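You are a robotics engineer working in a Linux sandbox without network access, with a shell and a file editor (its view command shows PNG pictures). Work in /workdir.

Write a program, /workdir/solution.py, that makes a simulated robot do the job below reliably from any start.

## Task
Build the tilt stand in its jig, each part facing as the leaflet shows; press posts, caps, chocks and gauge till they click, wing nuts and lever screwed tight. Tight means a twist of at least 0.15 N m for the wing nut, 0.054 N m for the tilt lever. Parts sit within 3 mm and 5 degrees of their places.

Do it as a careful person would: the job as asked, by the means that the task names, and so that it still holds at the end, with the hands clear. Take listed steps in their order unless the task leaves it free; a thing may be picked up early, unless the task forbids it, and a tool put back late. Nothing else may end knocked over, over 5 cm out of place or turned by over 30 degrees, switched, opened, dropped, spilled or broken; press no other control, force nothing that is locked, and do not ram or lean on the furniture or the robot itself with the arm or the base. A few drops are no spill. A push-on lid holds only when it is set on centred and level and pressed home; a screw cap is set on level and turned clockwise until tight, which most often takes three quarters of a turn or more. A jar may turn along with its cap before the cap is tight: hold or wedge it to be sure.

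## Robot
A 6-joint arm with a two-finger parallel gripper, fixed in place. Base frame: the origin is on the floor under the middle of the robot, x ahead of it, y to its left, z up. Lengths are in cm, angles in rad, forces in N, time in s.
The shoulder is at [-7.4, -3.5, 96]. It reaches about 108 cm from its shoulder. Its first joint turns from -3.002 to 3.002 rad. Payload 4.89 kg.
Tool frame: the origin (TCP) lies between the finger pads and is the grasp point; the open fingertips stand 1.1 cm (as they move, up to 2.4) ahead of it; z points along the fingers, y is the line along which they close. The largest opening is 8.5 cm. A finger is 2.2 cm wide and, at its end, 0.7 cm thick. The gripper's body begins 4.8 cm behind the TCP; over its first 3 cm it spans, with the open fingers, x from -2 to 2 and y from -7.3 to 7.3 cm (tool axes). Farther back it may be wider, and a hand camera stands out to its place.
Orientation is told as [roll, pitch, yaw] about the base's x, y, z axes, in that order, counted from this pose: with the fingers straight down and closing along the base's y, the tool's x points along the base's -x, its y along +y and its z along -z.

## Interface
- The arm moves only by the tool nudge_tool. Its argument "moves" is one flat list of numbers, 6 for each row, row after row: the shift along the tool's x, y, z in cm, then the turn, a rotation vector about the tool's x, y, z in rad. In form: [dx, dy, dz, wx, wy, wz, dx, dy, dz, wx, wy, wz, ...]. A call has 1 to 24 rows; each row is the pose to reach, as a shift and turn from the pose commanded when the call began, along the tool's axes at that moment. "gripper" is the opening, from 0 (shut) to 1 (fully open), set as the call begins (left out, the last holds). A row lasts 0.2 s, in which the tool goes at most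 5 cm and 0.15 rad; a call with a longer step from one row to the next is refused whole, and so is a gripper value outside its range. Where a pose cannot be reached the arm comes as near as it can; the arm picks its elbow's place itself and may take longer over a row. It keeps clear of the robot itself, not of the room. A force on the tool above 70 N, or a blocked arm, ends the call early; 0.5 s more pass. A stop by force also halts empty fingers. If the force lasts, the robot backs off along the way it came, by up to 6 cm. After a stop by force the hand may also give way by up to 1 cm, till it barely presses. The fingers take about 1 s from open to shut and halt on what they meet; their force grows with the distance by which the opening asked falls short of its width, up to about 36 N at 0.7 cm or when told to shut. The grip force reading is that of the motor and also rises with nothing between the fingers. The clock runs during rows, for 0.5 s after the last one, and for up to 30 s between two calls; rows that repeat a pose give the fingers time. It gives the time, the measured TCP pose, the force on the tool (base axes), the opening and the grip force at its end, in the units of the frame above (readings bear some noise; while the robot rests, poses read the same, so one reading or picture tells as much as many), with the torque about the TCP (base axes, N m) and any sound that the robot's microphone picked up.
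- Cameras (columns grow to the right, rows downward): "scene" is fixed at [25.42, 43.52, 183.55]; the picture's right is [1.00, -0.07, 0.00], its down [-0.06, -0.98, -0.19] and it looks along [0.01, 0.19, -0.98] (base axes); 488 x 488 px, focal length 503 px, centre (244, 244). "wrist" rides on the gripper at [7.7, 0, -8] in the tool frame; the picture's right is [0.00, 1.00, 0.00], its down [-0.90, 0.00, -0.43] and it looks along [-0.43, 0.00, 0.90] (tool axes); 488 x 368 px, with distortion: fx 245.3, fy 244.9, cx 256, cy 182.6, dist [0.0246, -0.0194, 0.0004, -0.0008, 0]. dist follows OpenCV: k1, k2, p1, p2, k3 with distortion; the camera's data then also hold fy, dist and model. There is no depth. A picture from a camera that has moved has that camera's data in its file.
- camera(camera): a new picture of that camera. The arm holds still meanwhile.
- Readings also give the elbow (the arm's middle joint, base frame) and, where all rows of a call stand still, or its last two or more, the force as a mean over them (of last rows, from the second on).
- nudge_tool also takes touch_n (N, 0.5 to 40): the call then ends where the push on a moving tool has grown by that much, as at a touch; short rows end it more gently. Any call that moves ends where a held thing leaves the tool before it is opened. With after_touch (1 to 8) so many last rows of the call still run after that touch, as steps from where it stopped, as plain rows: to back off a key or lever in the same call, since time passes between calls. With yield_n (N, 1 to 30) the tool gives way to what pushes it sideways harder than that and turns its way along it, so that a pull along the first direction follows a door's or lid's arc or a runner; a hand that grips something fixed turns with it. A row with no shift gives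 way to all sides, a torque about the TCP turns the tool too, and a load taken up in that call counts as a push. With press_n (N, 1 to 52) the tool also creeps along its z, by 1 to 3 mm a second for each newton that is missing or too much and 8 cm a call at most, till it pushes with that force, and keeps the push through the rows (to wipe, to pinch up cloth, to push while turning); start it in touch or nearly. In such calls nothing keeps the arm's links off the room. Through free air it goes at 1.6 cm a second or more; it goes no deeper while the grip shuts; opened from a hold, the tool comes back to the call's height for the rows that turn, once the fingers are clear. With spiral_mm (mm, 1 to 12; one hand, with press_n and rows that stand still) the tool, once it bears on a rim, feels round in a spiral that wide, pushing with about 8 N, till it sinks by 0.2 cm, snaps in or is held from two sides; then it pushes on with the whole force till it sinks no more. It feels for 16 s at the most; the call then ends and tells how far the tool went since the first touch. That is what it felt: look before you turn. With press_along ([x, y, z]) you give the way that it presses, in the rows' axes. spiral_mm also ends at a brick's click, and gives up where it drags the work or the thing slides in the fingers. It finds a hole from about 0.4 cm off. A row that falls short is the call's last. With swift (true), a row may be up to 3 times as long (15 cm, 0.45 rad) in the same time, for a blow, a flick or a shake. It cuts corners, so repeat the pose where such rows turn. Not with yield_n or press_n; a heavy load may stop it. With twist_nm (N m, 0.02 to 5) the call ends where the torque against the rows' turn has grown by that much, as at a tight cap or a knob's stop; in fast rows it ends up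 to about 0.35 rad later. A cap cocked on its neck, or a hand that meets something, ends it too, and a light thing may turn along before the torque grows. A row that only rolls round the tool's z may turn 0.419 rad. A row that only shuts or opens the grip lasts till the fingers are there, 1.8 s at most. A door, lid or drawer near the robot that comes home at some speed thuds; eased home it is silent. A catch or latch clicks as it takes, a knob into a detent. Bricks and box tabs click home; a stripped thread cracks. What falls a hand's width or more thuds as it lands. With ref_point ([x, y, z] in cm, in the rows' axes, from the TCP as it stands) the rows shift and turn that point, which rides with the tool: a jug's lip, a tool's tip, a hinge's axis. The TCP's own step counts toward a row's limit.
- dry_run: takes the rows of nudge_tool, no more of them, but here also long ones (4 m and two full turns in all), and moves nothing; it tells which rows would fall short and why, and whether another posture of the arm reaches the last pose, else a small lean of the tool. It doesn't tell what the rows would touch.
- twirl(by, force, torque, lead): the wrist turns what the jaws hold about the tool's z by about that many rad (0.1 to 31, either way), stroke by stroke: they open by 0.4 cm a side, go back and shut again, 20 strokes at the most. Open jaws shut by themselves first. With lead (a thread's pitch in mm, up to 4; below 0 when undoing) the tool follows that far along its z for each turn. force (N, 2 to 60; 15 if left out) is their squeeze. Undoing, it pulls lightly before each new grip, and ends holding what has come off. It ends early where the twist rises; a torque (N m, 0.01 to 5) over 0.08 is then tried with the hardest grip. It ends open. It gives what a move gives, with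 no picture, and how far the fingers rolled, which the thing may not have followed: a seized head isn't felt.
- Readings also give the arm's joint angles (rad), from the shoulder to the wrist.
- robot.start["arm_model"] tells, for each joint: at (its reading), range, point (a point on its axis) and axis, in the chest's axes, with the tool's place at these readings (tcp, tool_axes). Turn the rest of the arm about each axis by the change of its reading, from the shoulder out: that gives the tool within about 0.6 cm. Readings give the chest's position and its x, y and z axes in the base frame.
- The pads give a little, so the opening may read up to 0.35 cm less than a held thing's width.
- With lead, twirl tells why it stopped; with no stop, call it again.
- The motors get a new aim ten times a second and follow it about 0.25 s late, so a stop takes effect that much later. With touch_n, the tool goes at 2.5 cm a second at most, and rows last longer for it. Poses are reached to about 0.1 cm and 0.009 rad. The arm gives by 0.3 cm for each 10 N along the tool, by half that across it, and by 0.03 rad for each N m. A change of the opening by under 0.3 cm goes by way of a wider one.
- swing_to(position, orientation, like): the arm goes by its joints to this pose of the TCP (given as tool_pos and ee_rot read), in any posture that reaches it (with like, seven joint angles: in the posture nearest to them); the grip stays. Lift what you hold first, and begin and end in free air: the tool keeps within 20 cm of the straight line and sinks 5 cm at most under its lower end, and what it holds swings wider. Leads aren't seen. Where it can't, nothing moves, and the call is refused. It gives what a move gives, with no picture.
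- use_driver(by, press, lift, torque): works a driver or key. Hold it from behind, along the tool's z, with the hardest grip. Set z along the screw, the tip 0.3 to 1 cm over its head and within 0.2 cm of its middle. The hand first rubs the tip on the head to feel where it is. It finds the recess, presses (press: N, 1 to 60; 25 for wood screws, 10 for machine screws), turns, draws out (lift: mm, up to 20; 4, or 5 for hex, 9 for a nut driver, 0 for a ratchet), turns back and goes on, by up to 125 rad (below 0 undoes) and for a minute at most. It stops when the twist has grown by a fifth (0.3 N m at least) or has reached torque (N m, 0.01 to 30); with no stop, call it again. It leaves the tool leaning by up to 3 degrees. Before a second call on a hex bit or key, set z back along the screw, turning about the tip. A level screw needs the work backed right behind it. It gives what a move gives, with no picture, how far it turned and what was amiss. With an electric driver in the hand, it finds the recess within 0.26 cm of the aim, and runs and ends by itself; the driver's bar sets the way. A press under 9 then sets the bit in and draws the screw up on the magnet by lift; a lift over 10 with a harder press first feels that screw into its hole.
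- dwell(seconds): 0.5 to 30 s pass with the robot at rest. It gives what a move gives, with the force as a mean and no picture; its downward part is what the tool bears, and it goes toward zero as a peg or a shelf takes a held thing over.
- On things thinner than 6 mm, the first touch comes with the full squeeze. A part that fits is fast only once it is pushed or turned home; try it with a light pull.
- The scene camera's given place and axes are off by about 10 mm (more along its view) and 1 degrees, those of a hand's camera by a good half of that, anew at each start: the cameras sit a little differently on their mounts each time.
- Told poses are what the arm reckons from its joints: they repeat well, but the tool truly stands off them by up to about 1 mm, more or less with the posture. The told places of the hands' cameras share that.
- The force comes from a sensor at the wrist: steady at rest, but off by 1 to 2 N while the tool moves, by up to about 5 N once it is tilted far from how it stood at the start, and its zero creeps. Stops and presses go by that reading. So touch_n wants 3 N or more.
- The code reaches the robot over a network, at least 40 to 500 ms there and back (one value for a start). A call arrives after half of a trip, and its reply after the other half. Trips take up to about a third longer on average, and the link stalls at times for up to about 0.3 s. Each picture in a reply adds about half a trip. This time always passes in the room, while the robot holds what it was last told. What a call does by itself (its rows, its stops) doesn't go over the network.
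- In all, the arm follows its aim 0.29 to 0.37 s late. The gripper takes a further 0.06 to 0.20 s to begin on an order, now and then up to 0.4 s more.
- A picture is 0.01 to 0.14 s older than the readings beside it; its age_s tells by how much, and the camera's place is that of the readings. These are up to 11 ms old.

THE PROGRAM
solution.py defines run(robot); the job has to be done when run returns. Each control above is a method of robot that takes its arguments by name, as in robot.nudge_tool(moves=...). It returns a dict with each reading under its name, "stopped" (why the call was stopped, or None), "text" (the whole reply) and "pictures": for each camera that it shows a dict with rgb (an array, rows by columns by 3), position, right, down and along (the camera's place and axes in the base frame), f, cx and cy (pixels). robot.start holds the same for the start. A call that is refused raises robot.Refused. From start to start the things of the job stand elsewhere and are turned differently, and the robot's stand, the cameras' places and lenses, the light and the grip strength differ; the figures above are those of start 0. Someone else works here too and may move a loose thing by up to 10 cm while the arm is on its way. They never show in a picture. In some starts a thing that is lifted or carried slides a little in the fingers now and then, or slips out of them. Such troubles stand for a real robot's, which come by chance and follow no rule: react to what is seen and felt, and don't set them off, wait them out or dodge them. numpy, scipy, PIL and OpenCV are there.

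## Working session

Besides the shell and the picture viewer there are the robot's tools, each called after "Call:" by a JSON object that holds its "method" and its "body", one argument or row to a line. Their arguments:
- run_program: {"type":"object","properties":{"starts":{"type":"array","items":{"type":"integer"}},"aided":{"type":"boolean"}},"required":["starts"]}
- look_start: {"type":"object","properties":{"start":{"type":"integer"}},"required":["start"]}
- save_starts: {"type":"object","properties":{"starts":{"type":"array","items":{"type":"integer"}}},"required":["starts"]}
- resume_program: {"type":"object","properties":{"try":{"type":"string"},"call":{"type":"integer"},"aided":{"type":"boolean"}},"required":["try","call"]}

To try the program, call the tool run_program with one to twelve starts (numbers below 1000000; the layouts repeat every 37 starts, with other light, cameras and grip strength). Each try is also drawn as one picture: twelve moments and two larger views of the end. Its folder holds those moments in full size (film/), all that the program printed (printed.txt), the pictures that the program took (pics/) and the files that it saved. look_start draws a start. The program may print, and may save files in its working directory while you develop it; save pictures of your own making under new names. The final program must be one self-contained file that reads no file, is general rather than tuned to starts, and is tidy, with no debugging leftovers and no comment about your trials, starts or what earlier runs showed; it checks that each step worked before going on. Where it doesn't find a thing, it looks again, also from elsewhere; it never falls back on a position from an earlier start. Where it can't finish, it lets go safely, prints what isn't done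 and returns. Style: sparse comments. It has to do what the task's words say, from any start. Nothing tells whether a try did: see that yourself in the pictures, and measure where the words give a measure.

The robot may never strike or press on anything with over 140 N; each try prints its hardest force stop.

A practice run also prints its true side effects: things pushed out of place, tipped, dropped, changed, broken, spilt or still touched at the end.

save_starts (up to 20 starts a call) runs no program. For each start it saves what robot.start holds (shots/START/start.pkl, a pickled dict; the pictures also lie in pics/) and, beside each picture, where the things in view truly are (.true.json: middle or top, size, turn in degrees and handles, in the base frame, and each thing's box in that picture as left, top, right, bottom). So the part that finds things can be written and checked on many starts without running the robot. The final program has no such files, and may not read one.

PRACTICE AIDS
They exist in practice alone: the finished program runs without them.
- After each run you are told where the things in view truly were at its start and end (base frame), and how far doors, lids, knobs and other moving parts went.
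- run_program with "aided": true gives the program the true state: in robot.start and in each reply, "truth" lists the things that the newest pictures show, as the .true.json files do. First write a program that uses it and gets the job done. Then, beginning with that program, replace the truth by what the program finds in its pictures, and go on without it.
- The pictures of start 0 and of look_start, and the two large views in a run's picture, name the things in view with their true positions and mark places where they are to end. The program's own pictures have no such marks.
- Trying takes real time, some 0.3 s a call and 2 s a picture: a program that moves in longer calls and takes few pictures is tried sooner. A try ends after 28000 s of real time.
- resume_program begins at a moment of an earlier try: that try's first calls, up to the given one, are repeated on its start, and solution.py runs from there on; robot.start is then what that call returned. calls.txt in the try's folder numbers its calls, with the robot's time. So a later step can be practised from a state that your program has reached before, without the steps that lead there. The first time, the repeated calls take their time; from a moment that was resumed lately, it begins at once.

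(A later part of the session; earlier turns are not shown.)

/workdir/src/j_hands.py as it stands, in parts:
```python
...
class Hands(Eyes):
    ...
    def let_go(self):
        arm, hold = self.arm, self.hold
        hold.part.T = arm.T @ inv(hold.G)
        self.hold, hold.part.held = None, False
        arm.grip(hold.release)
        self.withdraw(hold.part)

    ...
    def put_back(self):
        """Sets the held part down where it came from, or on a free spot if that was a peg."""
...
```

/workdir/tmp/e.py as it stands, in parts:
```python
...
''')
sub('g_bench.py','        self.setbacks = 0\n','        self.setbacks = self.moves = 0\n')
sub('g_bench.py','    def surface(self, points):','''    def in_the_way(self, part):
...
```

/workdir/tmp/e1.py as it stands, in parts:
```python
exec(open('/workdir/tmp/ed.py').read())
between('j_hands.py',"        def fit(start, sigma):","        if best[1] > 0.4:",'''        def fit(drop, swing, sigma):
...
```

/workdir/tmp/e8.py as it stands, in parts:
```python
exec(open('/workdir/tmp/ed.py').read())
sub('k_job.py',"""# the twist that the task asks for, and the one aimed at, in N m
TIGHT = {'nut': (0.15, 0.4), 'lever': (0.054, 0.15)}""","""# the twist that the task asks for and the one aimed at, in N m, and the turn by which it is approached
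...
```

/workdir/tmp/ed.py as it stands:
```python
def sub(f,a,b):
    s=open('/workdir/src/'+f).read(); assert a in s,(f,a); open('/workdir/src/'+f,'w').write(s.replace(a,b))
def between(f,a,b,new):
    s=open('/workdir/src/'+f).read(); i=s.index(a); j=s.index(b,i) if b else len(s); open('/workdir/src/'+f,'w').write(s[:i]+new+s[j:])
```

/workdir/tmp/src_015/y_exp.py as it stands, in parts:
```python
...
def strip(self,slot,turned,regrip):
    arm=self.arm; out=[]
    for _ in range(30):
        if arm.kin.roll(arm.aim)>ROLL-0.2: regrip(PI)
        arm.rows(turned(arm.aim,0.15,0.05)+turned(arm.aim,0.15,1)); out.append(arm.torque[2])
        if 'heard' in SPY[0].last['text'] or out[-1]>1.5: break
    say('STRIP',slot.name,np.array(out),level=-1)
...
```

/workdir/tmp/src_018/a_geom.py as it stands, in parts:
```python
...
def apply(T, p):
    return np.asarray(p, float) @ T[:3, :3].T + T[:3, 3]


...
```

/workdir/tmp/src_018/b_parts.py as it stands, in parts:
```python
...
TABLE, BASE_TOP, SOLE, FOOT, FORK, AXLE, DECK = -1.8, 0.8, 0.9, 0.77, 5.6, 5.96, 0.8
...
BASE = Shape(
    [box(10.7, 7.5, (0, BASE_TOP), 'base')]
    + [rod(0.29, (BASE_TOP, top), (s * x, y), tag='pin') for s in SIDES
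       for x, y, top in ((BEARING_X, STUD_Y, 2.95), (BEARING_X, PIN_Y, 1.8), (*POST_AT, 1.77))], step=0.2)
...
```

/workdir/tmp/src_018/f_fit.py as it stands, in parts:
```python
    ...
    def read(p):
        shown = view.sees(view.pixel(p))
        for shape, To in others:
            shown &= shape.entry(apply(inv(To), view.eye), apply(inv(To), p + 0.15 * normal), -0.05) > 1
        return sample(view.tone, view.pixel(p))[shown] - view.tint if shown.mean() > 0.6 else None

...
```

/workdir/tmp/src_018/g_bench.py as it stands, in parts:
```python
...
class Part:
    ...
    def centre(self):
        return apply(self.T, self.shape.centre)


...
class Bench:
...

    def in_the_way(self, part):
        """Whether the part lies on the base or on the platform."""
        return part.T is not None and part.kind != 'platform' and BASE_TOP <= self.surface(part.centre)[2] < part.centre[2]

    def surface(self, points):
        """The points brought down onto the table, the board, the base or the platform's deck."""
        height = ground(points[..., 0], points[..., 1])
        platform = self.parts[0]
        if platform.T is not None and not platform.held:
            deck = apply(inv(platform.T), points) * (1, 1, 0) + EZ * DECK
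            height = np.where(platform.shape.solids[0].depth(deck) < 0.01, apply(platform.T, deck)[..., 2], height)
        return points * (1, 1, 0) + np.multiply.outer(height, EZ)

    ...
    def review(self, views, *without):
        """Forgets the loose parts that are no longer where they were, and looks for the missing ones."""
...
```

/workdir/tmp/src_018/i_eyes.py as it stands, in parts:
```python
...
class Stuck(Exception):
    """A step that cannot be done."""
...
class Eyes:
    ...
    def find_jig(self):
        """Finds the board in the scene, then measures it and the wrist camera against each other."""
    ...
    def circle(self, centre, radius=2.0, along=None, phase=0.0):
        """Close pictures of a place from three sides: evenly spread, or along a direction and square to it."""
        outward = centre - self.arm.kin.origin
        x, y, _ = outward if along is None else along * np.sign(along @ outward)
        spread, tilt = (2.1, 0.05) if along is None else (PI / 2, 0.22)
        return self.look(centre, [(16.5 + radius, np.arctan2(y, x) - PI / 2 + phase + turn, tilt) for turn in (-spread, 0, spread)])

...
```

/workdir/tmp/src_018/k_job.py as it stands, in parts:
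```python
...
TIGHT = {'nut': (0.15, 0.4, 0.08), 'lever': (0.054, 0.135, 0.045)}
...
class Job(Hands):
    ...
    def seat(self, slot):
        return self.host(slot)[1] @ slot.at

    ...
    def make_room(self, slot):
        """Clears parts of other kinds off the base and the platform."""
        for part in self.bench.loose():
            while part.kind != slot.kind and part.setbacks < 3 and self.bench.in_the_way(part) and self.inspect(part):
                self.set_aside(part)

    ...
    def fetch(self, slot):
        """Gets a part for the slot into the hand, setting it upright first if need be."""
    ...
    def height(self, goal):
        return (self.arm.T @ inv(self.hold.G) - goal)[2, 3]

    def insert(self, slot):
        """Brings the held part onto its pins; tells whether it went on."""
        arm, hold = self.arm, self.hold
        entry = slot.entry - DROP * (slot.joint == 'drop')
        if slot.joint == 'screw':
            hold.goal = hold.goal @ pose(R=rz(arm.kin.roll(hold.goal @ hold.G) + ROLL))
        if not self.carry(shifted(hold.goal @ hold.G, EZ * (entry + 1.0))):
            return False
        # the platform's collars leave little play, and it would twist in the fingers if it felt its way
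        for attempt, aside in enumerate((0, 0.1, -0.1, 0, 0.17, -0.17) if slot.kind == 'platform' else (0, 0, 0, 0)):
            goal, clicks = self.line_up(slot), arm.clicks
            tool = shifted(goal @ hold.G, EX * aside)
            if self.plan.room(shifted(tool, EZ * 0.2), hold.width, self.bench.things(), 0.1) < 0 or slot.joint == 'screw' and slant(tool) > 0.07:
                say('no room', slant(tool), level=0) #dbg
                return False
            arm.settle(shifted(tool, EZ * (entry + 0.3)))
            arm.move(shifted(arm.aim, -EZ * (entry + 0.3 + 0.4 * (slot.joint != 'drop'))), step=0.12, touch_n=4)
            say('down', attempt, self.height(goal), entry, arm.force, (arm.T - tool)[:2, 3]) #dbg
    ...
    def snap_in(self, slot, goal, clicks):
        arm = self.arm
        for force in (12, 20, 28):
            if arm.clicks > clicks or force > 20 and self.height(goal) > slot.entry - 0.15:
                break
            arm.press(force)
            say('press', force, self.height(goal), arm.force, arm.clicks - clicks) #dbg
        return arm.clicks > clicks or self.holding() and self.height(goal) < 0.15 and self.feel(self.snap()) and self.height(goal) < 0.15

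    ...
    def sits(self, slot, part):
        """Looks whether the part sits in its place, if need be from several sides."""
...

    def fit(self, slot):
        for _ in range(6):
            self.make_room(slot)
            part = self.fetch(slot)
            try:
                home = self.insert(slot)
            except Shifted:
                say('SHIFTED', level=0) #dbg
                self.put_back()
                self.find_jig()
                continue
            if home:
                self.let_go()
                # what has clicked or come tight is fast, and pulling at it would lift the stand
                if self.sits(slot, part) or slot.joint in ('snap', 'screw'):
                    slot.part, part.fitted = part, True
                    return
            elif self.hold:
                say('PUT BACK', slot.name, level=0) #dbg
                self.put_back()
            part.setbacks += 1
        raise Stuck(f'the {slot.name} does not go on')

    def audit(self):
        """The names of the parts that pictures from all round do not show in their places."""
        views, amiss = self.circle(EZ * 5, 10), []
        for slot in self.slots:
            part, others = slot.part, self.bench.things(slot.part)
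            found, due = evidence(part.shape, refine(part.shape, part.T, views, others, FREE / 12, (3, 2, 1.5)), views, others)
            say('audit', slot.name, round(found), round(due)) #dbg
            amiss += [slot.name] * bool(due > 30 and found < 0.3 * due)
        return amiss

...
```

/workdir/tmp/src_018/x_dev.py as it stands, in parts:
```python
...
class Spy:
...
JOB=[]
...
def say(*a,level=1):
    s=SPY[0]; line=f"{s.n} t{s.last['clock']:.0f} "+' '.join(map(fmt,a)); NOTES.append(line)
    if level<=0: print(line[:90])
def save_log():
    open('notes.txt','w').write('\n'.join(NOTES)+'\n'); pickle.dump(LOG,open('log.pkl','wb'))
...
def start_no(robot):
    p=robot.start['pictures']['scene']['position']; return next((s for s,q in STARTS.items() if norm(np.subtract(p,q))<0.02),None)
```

```bash
cd /workdir && cat > tmp/snaps.py <<'E'
import glob,sys,re,collections
for f in sorted(sum((glob.glob(f'/workdir/runs/{a}*/notes.txt') for a in sys.argv[1:]),[])):
    kind=None; cur=None; out=[]
    for l in open(f):
        w=l.split()
        if len(w)<3: continue
        if w[2]=='grip': kind=w[3]
        if w[2]=='down' and kind in('post','cap','chock','gauge'): cur=[f.split('/')[-2],w[0],kind,w[3],w[4],w[5],'|']; out.append(cur)
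        if w[2]=='spiral' and cur: cur+=['sp',w[3]]
        if w[2]=='press' and cur: cur+=[w[3]+':'+w[4]+('*' if w[-1]!='0' else '')]
    for c in out:
        if len(c)>7 and not (len(c)==8 and c[-1].endswith('*') and 'v' not in sys.argv): print(*c)
    print(f.split('/')[-2],len(out),'downs;',sum(len(c)==7 for c in out),'click at once;',sum(len(c)==8 for c in out),'at 12')
E
python3 tmp/snaps.py 015 018 v | cut -c1-120
```

```text
015_start0 0 downs; 0 click at once; 0 at 12
015_start10 366 post 0 0.878 0.97 | 12:0.048*
015_start10 5 downs; 4 click at once; 1 at 12
015_start14 275 post 0 0.818 0.97 | 12:0.029*
015_start14 7 downs; 6 click at once; 1 at 12
015_start15 0 downs; 0 click at once; 0 at 12
015_start16 7 downs; 7 click at once; 0 at 12
015_start20 357 cap 0 -0.411 0.6 | 12:-0.574*
015_start20 492 chock 0 0.107 0.65 | 12:0.057 20:0.036 28:-0.251*
015_start20 7 downs; 5 click at once; 1 at 12
015_start26 3 downs; 3 click at once; 0 at 12
015_start29 300 post 0 0.852 0.97 | 12:0.032*
015_start29 511 gauge 0 0.446 0.68 | 12:-0.044*
015_start29 7 downs; 5 click at once; 2 at 12
015_start31 0 downs; 0 click at once; 0 at 12
015_start32 7 downs; 7 click at once; 0 at 12
015_start34 336 post 0 0.941 0.97 | 12:0.121* sp 0.303
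015_start34 527 cap 0 0.37 0.6 | 12:-0.11*
015_start34 611 gauge 0 0.536 0.68 | 12:0.037*
015_start34 7 downs; 4 click at once; 2 at 12
015_start8 0 downs; 0 click at once; 0 at 12
018_start13 520 gauge 0 0.521 0.68 | 12:0.061*
018_start13 7 downs; 6 click at once; 1 at 12
018_start19 268 post 0 0.804 0.97 | 12:-0.005*
018_start19 405 cap 0 0.125 0.6 | 12:0.015*
018_start19 7 downs; 5 click at once; 2 at 12
018_start2 311 post 0 0.868 0.97 | 12:0.028*
018_start2 389 cap 0 0.512 0.6 | 12:0.012*
018_start2 7 downs; 5 click at once; 2 at 12
018_start23 311 post 0 0.916 0.97 | 12:0.066*
018_start23 445 chock 0 0.089 0.65 | 12:0.019 20:-0.211*
018_start23 7 downs; 5 click at once; 1 at 12
018_start37 390 post 0 0.852 0.97 | 12:0.032*
018_start37 7 downs; 6 click at once; 1 at 12
018_start4 490 gauge 0 0.449 0.68 | 12:-0.021*
018_start4 7 downs; 6 click at once; 1 at 12
018_start45 7 downs; 7 click at once; 0 at 12
018_start47 451 post 0 0.828 0.97 | 12:0.781 20:0.763 28:-0.225
018_start47 7 downs; 6 click at once; 0 at 12
018_start52 370 post 0 0.989 0.97 | 12:0.129*
018_start52 7 downs; 6 click at once; 1 at 12
018_start63 7 downs; 7 click at once; 0 at 12
018_start68 329 post 0 0.811 0.97 | 12:0.031*
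018_start68 493 gauge 0 0.529 0.68 | 12:0.069*
018_start68 7 downs; 5 click at once; 2 at 12
018_start9 421 chock 0 0.344 0.65 | 12:-0.006*
018_start9 7 downs; 6 click at once; 1 at 12
```

```bash
cd /workdir && cat > tmp/screws.py <<'E'
import glob,sys,re,collections
for f in sorted(sum((glob.glob(f'/workdir/runs/{a}*/notes.txt') for a in sys.argv[1:]),[])):
    kind=None; cur=None; out=[]
    for l in open(f):
        w=l.split()
        if len(w)<3: continue
        if w[2]=='grip': kind=w[3]
        if w[2]=='down' and kind in('nut','lever'): cur=[f.split('/')[-2],w[0],kind,'d'+w[3],w[4]]; out.append(cur)
        if w[2]=='started': cur+=['st',w[3]]
        if w[2]=='stroke' and w[4]=='True': cur+=['stop',w[3],w[5],w[6]]
        if w[2]=='tight': cur+=[l[l.index('['):l.index(']')+1][-75:]]
        if w[2] in('cocked','not'): cur+=[w[2]]
    for c in out: print(*c)
E
python3 tmp/screws.py 018 | cut -c1-170
```

```text
018_start13 161 nut d0 0.651 st 0.551 stop 5 -2.739 -0.019 [0.113 0.203 0.213 0.243 0.263 0.323 0.363 0.443]
018_start13 212 nut d0 0.596 st 0.476 stop 5 -2.703 -0.153 [0.143 0.173 0.213 0.253 0.343 0.343 0.413]
018_start13 550 lever d0 0.522 st 0.412 stop 3 -1.578 0.082 [0.06 0.08 0.09 0.1 0.1 0.07 0.22]
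018_start19 164 nut d0 0.622 st 0.542 stop 5 -2.706 -0.038 [0.148 0.188 0.228 0.308 0.338 0.398 0.418]
018_start19 217 nut d0 0.606 st 0.506 stop 5 -2.692 -0.124 [0.18 0.2 0.23 0.27 0.33 0.41]
018_start19 516 lever d0 0.488 st 0.318 stop 3 -1.611 -0.042 [0.103 0.093 0.122 0.103 0.223]
018_start2 182 nut d0 0.653 st 0.563 stop 5 -2.63 -0.007 [0.168 0.198 0.278 0.298 0.328 0.428]
018_start2 235 nut d0 0.589 st 0.48 stop 5 -2.702 -0.121 [0.142 0.162 0.212 0.262 0.312 0.392 0.402]
018_start2 504 lever d0 0.463 st 0.353 stop 3 -1.719 -0.077 [0.083 0.092 0.112 0.113 0.112 0.102 0.252]
018_start23 179 nut d0 0.637 st 0.546 stop 5 -2.676 -0.133 [0.172 0.182 0.282 0.292 0.352 0.392 0.472]
018_start23 230 nut d0 0.601 st 0.511 stop 5 -2.715 -0.189 [0.108 0.168 0.228 0.248 0.298 0.368 0.428]
018_start23 553 lever d0 0.487 st 0.376 stop 3 -1.455 -0.103 [0.035 0.055 0.055 0.075 0.085 0.095 0.095 0.175]
018_start37 205 nut d0 0.643 st 0.493 stop 5 -2.802 -0.067 [0.123 0.103 0.193 0.203 0.263 0.323 0.373 0.453]
018_start37 306 nut d0 0.593 st 0.443 stop 5 -2.731 -0.177 [0.145 0.155 0.175 0.245 0.285 0.385 0.405]
018_start37 676 lever d0 0.496 st 0.386 stop 3 -1.696 -0.024 [0.068 0.067 0.058 0.088 0.078 0.097 0.278]
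018_start4 181 nut d0 0.59 st 0.489 stop 5 -2.674 -0.06 [0.153 0.213 0.223 0.293 0.333 0.383 0.453]
018_start4 263 nut d0 0.594 st 0.504 stop 5 -2.755 -0.136 [0.113 0.113 0.163 0.223 0.263 0.283 0.383 0.453]
018_start4 519 lever d0 0.478 st 0.348 stop 3 -1.5 -0.123 [0.08 0.06 0.1 0.09 0.09 0.2]
018_start45 169 nut d0 0.616 st 0.516 stop 5 -2.665 -0.074 [0.14 0.19 0.24 0.31 0.35 0.44]
018_start45 294 nut d0 0.554 st 0.464 stop 5 -2.727 -0.136 [0.183 0.183 0.223 0.283 0.313 0.373 0.403]
018_start45 583 lever d0 0.47 st 0.33 stop 1 -0.821 0.061 not stop 4 -1.642 -0.13 [0.07 0.07 0.1 0.11 0.1 0.1 0.39]
018_start47 291 nut d0 0.621 st 0.501 stop 5 -2.679 -0.079 [0.157 0.167 0.237 0.277 0.357 0.387 0.407]
018_start47 370 nut d0 0.546 st 0.446 stop 5 -2.709 -0.184 [0.147 0.187 0.217 0.267 0.347 0.377 0.397 0.457]
018_start47 756 lever d0 0.375 st 0.275 stop 3 -1.48 -0.155 [0.047 0.067 0.078 0.088 0.077 0.098 0.098 0.217]
018_start52 180 nut d0 0.608 st 0.528 stop 5 -2.805 -0.122 [0.103 0.113 0.163 0.223 0.243 0.293 0.373 0.433]
018_start52 290 nut d0 0.581 st 0.491 stop 5 -2.686 -0.099 [0.157 0.187 0.217 0.267 0.297 0.377 0.437]
018_start52 582 lever d0 0.541 st 0.441 stop 3 -1.555 0.041 [0.098 0.098 0.098 0.498]
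018_start63 156 nut d0 0.62 st 0.49 stop 5 -2.709 -0.04 [0.155 0.165 0.205 0.255 0.345 0.345 0.385 0.485]
018_start63 212 nut d0 0.616 st 0.516 stop 5 -2.728 -0.134 [0.148 0.198 0.188 0.248 0.338 0.368 0.398 0.468]
018_start63 565 lever d0 0.449 st 0.35 stop 3 -1.614 -0.06 [0.08 0.07 0.09 0.11 0.11 0.1 0.38]
018_start68 200 nut d0 0.585 st 0.505 stop 5 -2.64 -0.075 [0.172 0.182 0.232 0.282 0.342 0.382 0.412]
018_start68 252 nut d0 0.587 st 0.447 stop 5 -2.699 -0.172 [0.137 0.187 0.207 0.257 0.307 0.427]
018_start68 523 lever d0 0.498 st 0.378 stop 3 -1.502 -0.091 [0.07 0.1 0.1 0.1 0.1 0.16]
018_start9 159 nut d0 0.708 st 0.608 stop 5 -2.71 -0.072 [0.135 0.195 0.225 0.275 0.335 0.405]
018_start9 212 nut d0 0.716 st 0.546 stop 5 -2.5 -0.204 [0.153 0.183 0.173 0.253 0.283 0.303 0.373 0.423]
018_start9 557 lever d0 0.561 st 0.371 stop 3 -1.617 -0.089 [0.085 0.095 0.105 0.085 0.095 0.215]
```

```bash
cd /workdir && cat > tmp/plat.py <<'E'
import glob,sys,re,collections
for f in sorted(sum((glob.glob(f'/workdir/runs/{a}*/notes.txt') for a in sys.argv[2:]),[])):
    kind=None
    for l in open(f):
        w=l.split()
        if len(w)<3: continue
        if w[2]=='plan': pl=l
        if w[2]=='grip':
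            kind=w[3]
            if kind==sys.argv[1]: print(f.split('/')[-2],pl[pl.index('True') if 'True' in pl else 0:].strip()[:110])
        if kind==sys.argv[1] and w[2] in('down','SITS','no','spiral','PUT','DOES','LOST'): print('    ',l.strip()[:120])
E
python3 tmp/plat.py platform 018 | cut -c1-170
```

```text
018_start13 True 0.57 1.77 1.77 value 0.379 slant 0 0 G [-0 4.905 3.564] to [0 0 5.96] 0
     312 t640 down 0 0.036 1.1 [-0.8 0.3 -1.4] [0.048 0.002]
     315 t643 SITS platform [0.074 0.027 0.027 -0.001 0.004 -0] 373 458
018_start19 True 0.57 1.77 1.77 value -0.118 slant 0.392 0.393 G [-0.943 4.905 3.802] to [0 0 5.96] 0
     323 t649 down 0 0.786 1.1 [-0.071 0.778 -1.7] [-0.072 -0.009]
     330 t660 down 1 -0 1.1 [-0.425 1.273 -2.1] [-0.009 0.02]
     333 t664 SITS platform [0.098 0.023 -0.023 -0.002 -0.001 0.002] 313 382
018_start2 True 0.57 1.77 1.77 value 0.218 slant 0.131 0.131 G [-0.281 4.905 3.662] to [0 0 5.96] 0
     334 t594 down 0 -0.018 1.1 [1.131 -0.282 -1] [0.028 0.003]
     337 t596 SITS platform [0.065 0.024 -0.012 -0 -0 -0.002] 249 314
018_start23 True 0.57 1.77 1.77 value -0.118 slant 0.392 0.393 G [-0.943 4.905 3.802] to [0 0 5.96] 0
     342 t614 down 0 -0.022 1.1 [1 -0.4 -2.2] [-0.017 0.044]
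     345 t617 SITS platform [0.05 0.037 -0 -0.006 -0 -0.003] 309 383
018_start37 True 0.57 1.77 1.77 value -0.485 slant 0.654 0.654 G [-1.653 4.905 3.679] to [0 0 5.96] 0
     418 t842 down 0 -0.001 1.1 [-1.001 2 0.7] [0.08 0.055]
     421 t846 SITS platform [0.043 0.033 -0.004 -0.004 0.001 -0.001] 262 325
018_start4 True 0.57 1.77 1.77 value 0.379 slant 0.002 0 G [-0 4.905 3.564] to [0 0 5.96] 0
     364 t774 down 0 -0.01 1.1 [0.495 -0.212 -2.5] [-0.02 -0.023]
     367 t777 SITS platform [0.066 -0.026 0.051 0.001 0.004 -0.002] 307 392
018_start45 True 0.57 1.77 1.77 value 0.218 slant 0.13 0.131 G [-0.281 4.905 3.662] to [0 0 5.96] 0
     392 t761 down 0 1.015 1.1 [0.495 0.212 -2] [-0.04 0.072]
     399 t772 down 1 0.045 1.1 [0.566 0.424 -1.6] [-0.066 0.044]
     402 t775 SITS platform [0.103 0.025 0.016 -0.002 0.001 -0.001] 283 366
018_start47 True 0.57 1.77 1.77 value -0.263 slant 0.453 0.393 G [1.043 4.905 4.042] to [0 0 5.96] 0
     489 t888 down 0 0.412 1.1 [0.495 -1.202 -2.5] [-0.03 0.02]
     496 t898 down 1 0.269 1.1 [0.708 -1.697 -1.1] [-0.007 0.021]
     503 t909 down 2 0.252 1.1 [0.071 -1.909 -1] [-0.028 0.03]
     510 t920 down 3 0.266 1.1 [0.919 -0.07 -0.5] [-0.018 -0.024]
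     517 t932 down 4 -0.024 1.1 [0.566 -0.141 -1.9] [0.009 0.081]
     520 t935 SITS platform [0.1 0.033 -0.01 -0.008 -0.002 0.002] 273 391
018_start52 True 4.4 6.6 6.6 value -1.556 slant 0.392 0.393 G [0 4.196 3.237] to [0 0 5.96] 0
     399 t823 down 0 1.082 1.1 [-0.778 0.353 -0.1] [-0.041 -0.021]
     406 t833 down 1 1.029 1.1 [-0.636 -0.495 -0.3] [0.082 -0.038]
     413 t843 down 2 0.99 1.1 [-0.849 0.566 -0.6] [-0.057 -0.03]
     420 t854 down 3 -0.007 1.1 [-0.778 0.212 -0.6] [0.059 0.014]
     423 t858 SITS platform [0.053 -0.005 -0.017 -0.004 0.002 0] 240 325
018_start63 True 0.57 1.77 1.77 value -0.407 slant 0.523 0.524 G [-1.364 4.905 3.887] to [0 0 5.96] 0
     316 t601 down 0 0.898 1.1 [-0.599 1.4 -1.5] [-0.028 0.045]
     323 t609 down 1 0.985 1.1 [-0.299 1.7 -2] [0.024 -0.061]
     330 t617 down 2 0.997 1.1 [-0.799 1.401 -1.3] [0.017 0.043]
     337 t628 down 3 0.003 1.1 [-1.198 2.101 -1.3] [-0.034 0.002]
     340 t630 SITS platform [-0.004 -0.027 0.036 -0.008 0.001 -0.001] 289 345
018_start68 True 0.57 1.77 1.77 value -0.312 slant 0.524 0.524 G [-1.299 4.905 3.774] to [0 0 5.96] 0
     359 t644 down 0 -0.054 1.1 [0.3 -0.2 -1.7] [0 0.067]
     362 t647 SITS platform [0.076 0.075 -0.026 -0.003 -0.003 -0.003] 268 326
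018_start9 True 4.4 6.6 6.6 value -1.556 slant 0.392 0.393 G [0 4.196 3.237] to [0 0 5.96] 0
     313 t566 LOST platform 0 [10.463 9.554 14.213]
018_start9 True 0.57 1.77 1.77 value -0.426 slant 0.566 0.524 G [-1.364 4.905 3.887] to [0 0 5.96] 0
     340 t610 down 0 -0.14 1.1 [2.616 1.203 -2.7] [0.011 0.038]
     343 t612 SITS platform [0.047 -0 -0.053 -0.001 0.001 -0.005] 299 368
```

```bash
cd /workdir && python3 tmp/plat.py washer 018 | grep -v SITS | cut -c1-130
```

```text
018_start13 True 1.8 3 3 value -2.077 slant 0.016 0 G [0 0 1.999] to [-8.85 5.2 2.22] 0
     111 t208 down 0 -0.034 0.73 [0.1 -0.1 -0.2] [0.007 0.044]
018_start13 True 1.8 3 3 value -2.081 slant 0.004 0 G [0 0 1.999] to [8.85 5.2 2.22] 0
     135 t252 down 0 -0.074 0.73 [-0.5 0.1 0.3] [-0.051 0.024]
018_start19 True 1.8 3 3 value -2.072 slant 0.006 0 G [0 0 2.129] to [-8.85 5.2 2.22] 0
     108 t207 down 0 -0.018 0.73 [0.424 0.424 0.3] [0.015 0.044]
018_start19 True 1.8 3 3 value -2.097 slant 0.01 0 G [0 0 2.129] to [8.85 5.2 2.22] 0
     135 t253 down 0 0.027 0.73 [0.141 0 0.3] [0.017 -0.013]
018_start2 True 1.8 3 3 value -2.249 slant 0.03 0 G [0 0 2.129] to [-8.85 5.2 2.22] 0
     112 t181 down 0 0.043 0.73 [0.636 0.495 0.4] [0.022 0.044]
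018_start2 True 1.8 3 3 value -1.988 slant 0.021 0 G [0 0 2.129] to [8.85 5.2 2.22] 0
     139 t220 down 0 0.713 0.73 [0.707 0.142 0.5] [-0.028 0.012]
     146 t227 down 1 0.749 0.73 [-0.354 0.212 0.6] [-0.065 0.007]
     153 t234 down 2 0.818 0.73 [0.636 1.485 0.6] [0.014 0.047]
     154 t238 spiral -0.173 [-1.067 -0.87 7.15] [-0.028 0.005]
018_start23 True 1.8 3 3 value -2.084 slant 0.016 0 G [0 0 1.999] to [-8.85 5.2 2.22] 0
     105 t178 down 0 0.731 0.73 [0.5 -0.5 0.4] [0.031 0.01]
     112 t186 down 1 0.748 0.73 [1.3 -0.301 -0] [-0.022 0.01]
     119 t195 down 2 0.073 0.73 [0.7 -0.4 -0.2] [-0.039 -0.077]
018_start23 True 1.8 3 3 value -2.061 slant 0.008 0 G [0 0 1.999] to [8.85 5.2 2.22] 0
     142 t232 down 0 0.674 0.73 [0.9 -0.5 -0.8] [0.004 -0.03]
     149 t241 down 1 0.006 0.73 [0.5 -0.7 -0.3] [0.029 -0.018]
018_start37 True 1.8 3 3 value -2.066 slant 0.012 0 G [0 0 2.129] to [-8.85 5.2 2.22] 0
     137 t255 down 0 -0.051 0.73 [-0.6 1 -0.1] [-0.052 0.008]
018_start37 True 1.8 3 3 value -2.147 slant 0.024 0 G [0 0 2.129] to [8.85 5.2 2.22] 0
     164 t301 down 0 0.618 0.73 [0.1 0.4 0] [-0.009 0.036]
     171 t311 down 1 0.62 0.73 [-0.5 0.5 0.6] [-0.008 0.054]
     178 t320 down 2 0.01 0.73 [-1.1 -0.1 -0.6] [-0.007 0.062]
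018_start4 True 1.8 3 3 value -2.03 slant 0.032 0 G [0 0 2.129] to [-8.85 5.2 2.22] 0
     109 t214 down 0 0 0.73 [-0.141 -0.707 -0] [0.081 -0.001]
018_start4 True 1.8 3 3 value -2.091 slant 0.061 0 G [0 0 2.129] to [8.85 5.2 2.22] 0
     139 t266 down 0 0.662 0.73 [0.99 -0.141 0.3] [0.1 -0.009]
     146 t276 down 1 0.523 0.73 [0.283 -0.566 -0.3] [-0.045 0.078]
     153 t287 down 2 0.639 0.73 [0.495 -0.495 0.8] [0.013 -0.026]
     154 t290 spiral -0.202 [-0.834 -1.259 6.31] [-0.001 0.101]
018_start45 True 1.8 3 3 value -2.021 slant 0.02 0 G [0 0 2.129] to [-8.85 5.2 2.22] 0
     113 t204 down 0 -0.063 0.73 [-0.141 0 -0] [0.021 -0.009]
018_start45 True 1.8 3 3 value -2.097 slant 0.019 0 G [0 0 1.999] to [8.85 5.2 2.22] 0
     141 t250 down 0 -0.038 0.73 [0 0.283 0.3] [0.03 -0.002]
018_start47 True 1.8 3 3 value -2.008 slant 0.032 0 G [0 0 1.999] to [-8.85 5.2 2.22] 0
     235 t400 down 0 0.015 0.73 [-0.424 -1.132 0.6] [-0.027 0.019]
018_start47 True 1.8 3 3 value -2.031 slant 0.017 0 G [0 0 1.999] to [8.85 5.2 2.22] 0
     265 t448 down 0 -0.012 0.73 [0.071 -1.626 1.7] [0.005 -0.004]
018_start52 True 1.8 3 3 value -2.041 slant 0.018 0 G [0 0 1.999] to [-8.85 5.2 2.22] 0
     129 t254 down 0 0.034 0.73 [-0.283 0.283 0.7] [-0.029 -0.035]
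018_start52 True 1.8 3 3 value -2.052 slant 0.009 0 G [0 0 1.999] to [8.85 5.2 2.22] 0
     154 t300 down 0 0.069 0.73 [-0 0.566 0.6] [-0.053 -0.04]
018_start63 True 1.8 3 3 value -2.041 slant 0.01 0 G [0 0 1.999] to [-8.85 5.2 2.22] 0
     108 t192 down 0 0.07 0.73 [0.101 0.9 0.8] [0.028 0.007]
018_start63 True 1.8 3 3 value -2.056 slant 0.008 0 G [0 0 1.999] to [8.85 5.2 2.22] 0
     131 t233 down 0 -0.005 0.73 [-0.099 0.8 1.5] [-0.093 -0.038]
018_start68 True 1.8 3 3 value -2.014 slant 0 0 G [0 0 1.999] to [-8.85 5.2 2.22] 0
     106 t174 no room 0.018
     106 t174 PUT BACK left washer
018_start68 True 1.8 3 3 value -1.974 slant 0 0 G [0 0 2.129] to [-8.85 5.2 2.22] 0
     135 t217 down 0 -0.043 0.73 [-0.299 -0.8 1.1] [0.028 0.014]
018_start68 True 1.8 3 3 value -3.615 slant 0 0 G [0 0 2.519] to [8.85 5.2 2.22] 0
     166 t265 down 0 0.755 0.73 [0.201 -1.1 0.3] [-0.015 0.068]
     173 t273 down 1 0.011 0.73 [0.201 -0.6 0.9] [-0.069 -0.019]
018_start9 True 1.8 3 3 value -2.122 slant 0.03 0 G [0 0 2.129] to [-8.85 5.2 2.22] 0
     109 t179 down 0 -0.003 0.73 [0.142 -0.283 -0.2] [-0.051 -0.063]
018_start9 True 1.8 3 3 value -2.272 slant 0.012 0 G [0 0 2.129] to [8.85 5.2 2.22] 0
     133 t216 down 0 -0.073 0.73 [-0.353 -0.354 -0.5] [-0.004 -0.072]
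```

```bash
cd /workdir && cat > tmp/e2.py <<'E'
exec(open('/workdir/tmp/ed.py').read())
sub('k_job.py',"(0, 0.1, -0.1, 0, 0.17, -0.17)","(0.03, 0.1, -0.04, 0.03, 0.17, -0.11)")
sub('k_job.py',"if arm.clicks > clicks or force > 20 and self.height(goal) > slot.entry - 0.15:","if arm.clicks > clicks or force > 12 and self.height(goal) > slot.entry - 0.35:")
between('k_job.py',"    def fit(self, slot):","    def audit(self):",'''    def fit(self, slot):
        for _ in range(10):
            self.make_room(slot)
            part = self.fetch(slot)
            clicks = self.arm.clicks
            try:
                home = self.insert(slot)
            except Shifted:
                say('SHIFTED', level=0) #dbg
                self.put_back()
                self.find_jig()
                continue
            if home:
                self.let_go()
                # what has clicked or come tight is fast, and pulling at it would lift the stand
                if self.sits(slot, part) or slot.joint == 'screw' or slot.joint == 'snap' and self.arm.clicks > clicks:
                    slot.part, part.fitted = part, True
                    return
            elif self.hold:
                say('PUT BACK', slot.name, level=0) #dbg
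                self.put_back()
                self.bench.review(self.circle(self.seat(slot)[:3, 3], 7))
            part.setbacks += 1
        raise Stuck(f'the {slot.name} does not go on')

''')
between('g_bench.py',"    def in_the_way(self, part):","    def surface(self, points):",'''    def in_the_way(self, part):
        """Whether the part lies on the platform, or any of it over the base."""
        if part.T is None or part.kind == 'platform':
            return False
        over_base = (abs(apply(part.T, part.shape.hull)[:, :2]) < BASE.hi[:2]).all(1).any()
        return over_base or BASE_TOP <= self.surface(part.centre)[2] < part.centre[2]

''')
E
python3 tmp/e2.py; grep -n "STARTS\b" src/x_dev.py | cut -c1-60
cat > src/y_dev.py <<'E'
def run(robot):
    robot=Spy(robot); job=Job(robot); JOB.append(job)
    if start_no(robot) in (1,3): TIGHT['lever']=(0.054,2.0,0.045)
    try: job.run()
    except Exception: NOTES.append(traceback.format_exc()); print(NOTES[-1][-400:])
    finally: print('cpu',round(time.process_time()),'real',round(time.time()-robot.t0)); save_log()
E
./build.sh
```

```text
46:STARTS={0: [25.42, 43.52, 183.55], 1: [61.1, 7.16, 180.13
48:    p=robot.start['pictures']['scene']['position']; retur
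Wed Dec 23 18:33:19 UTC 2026
```

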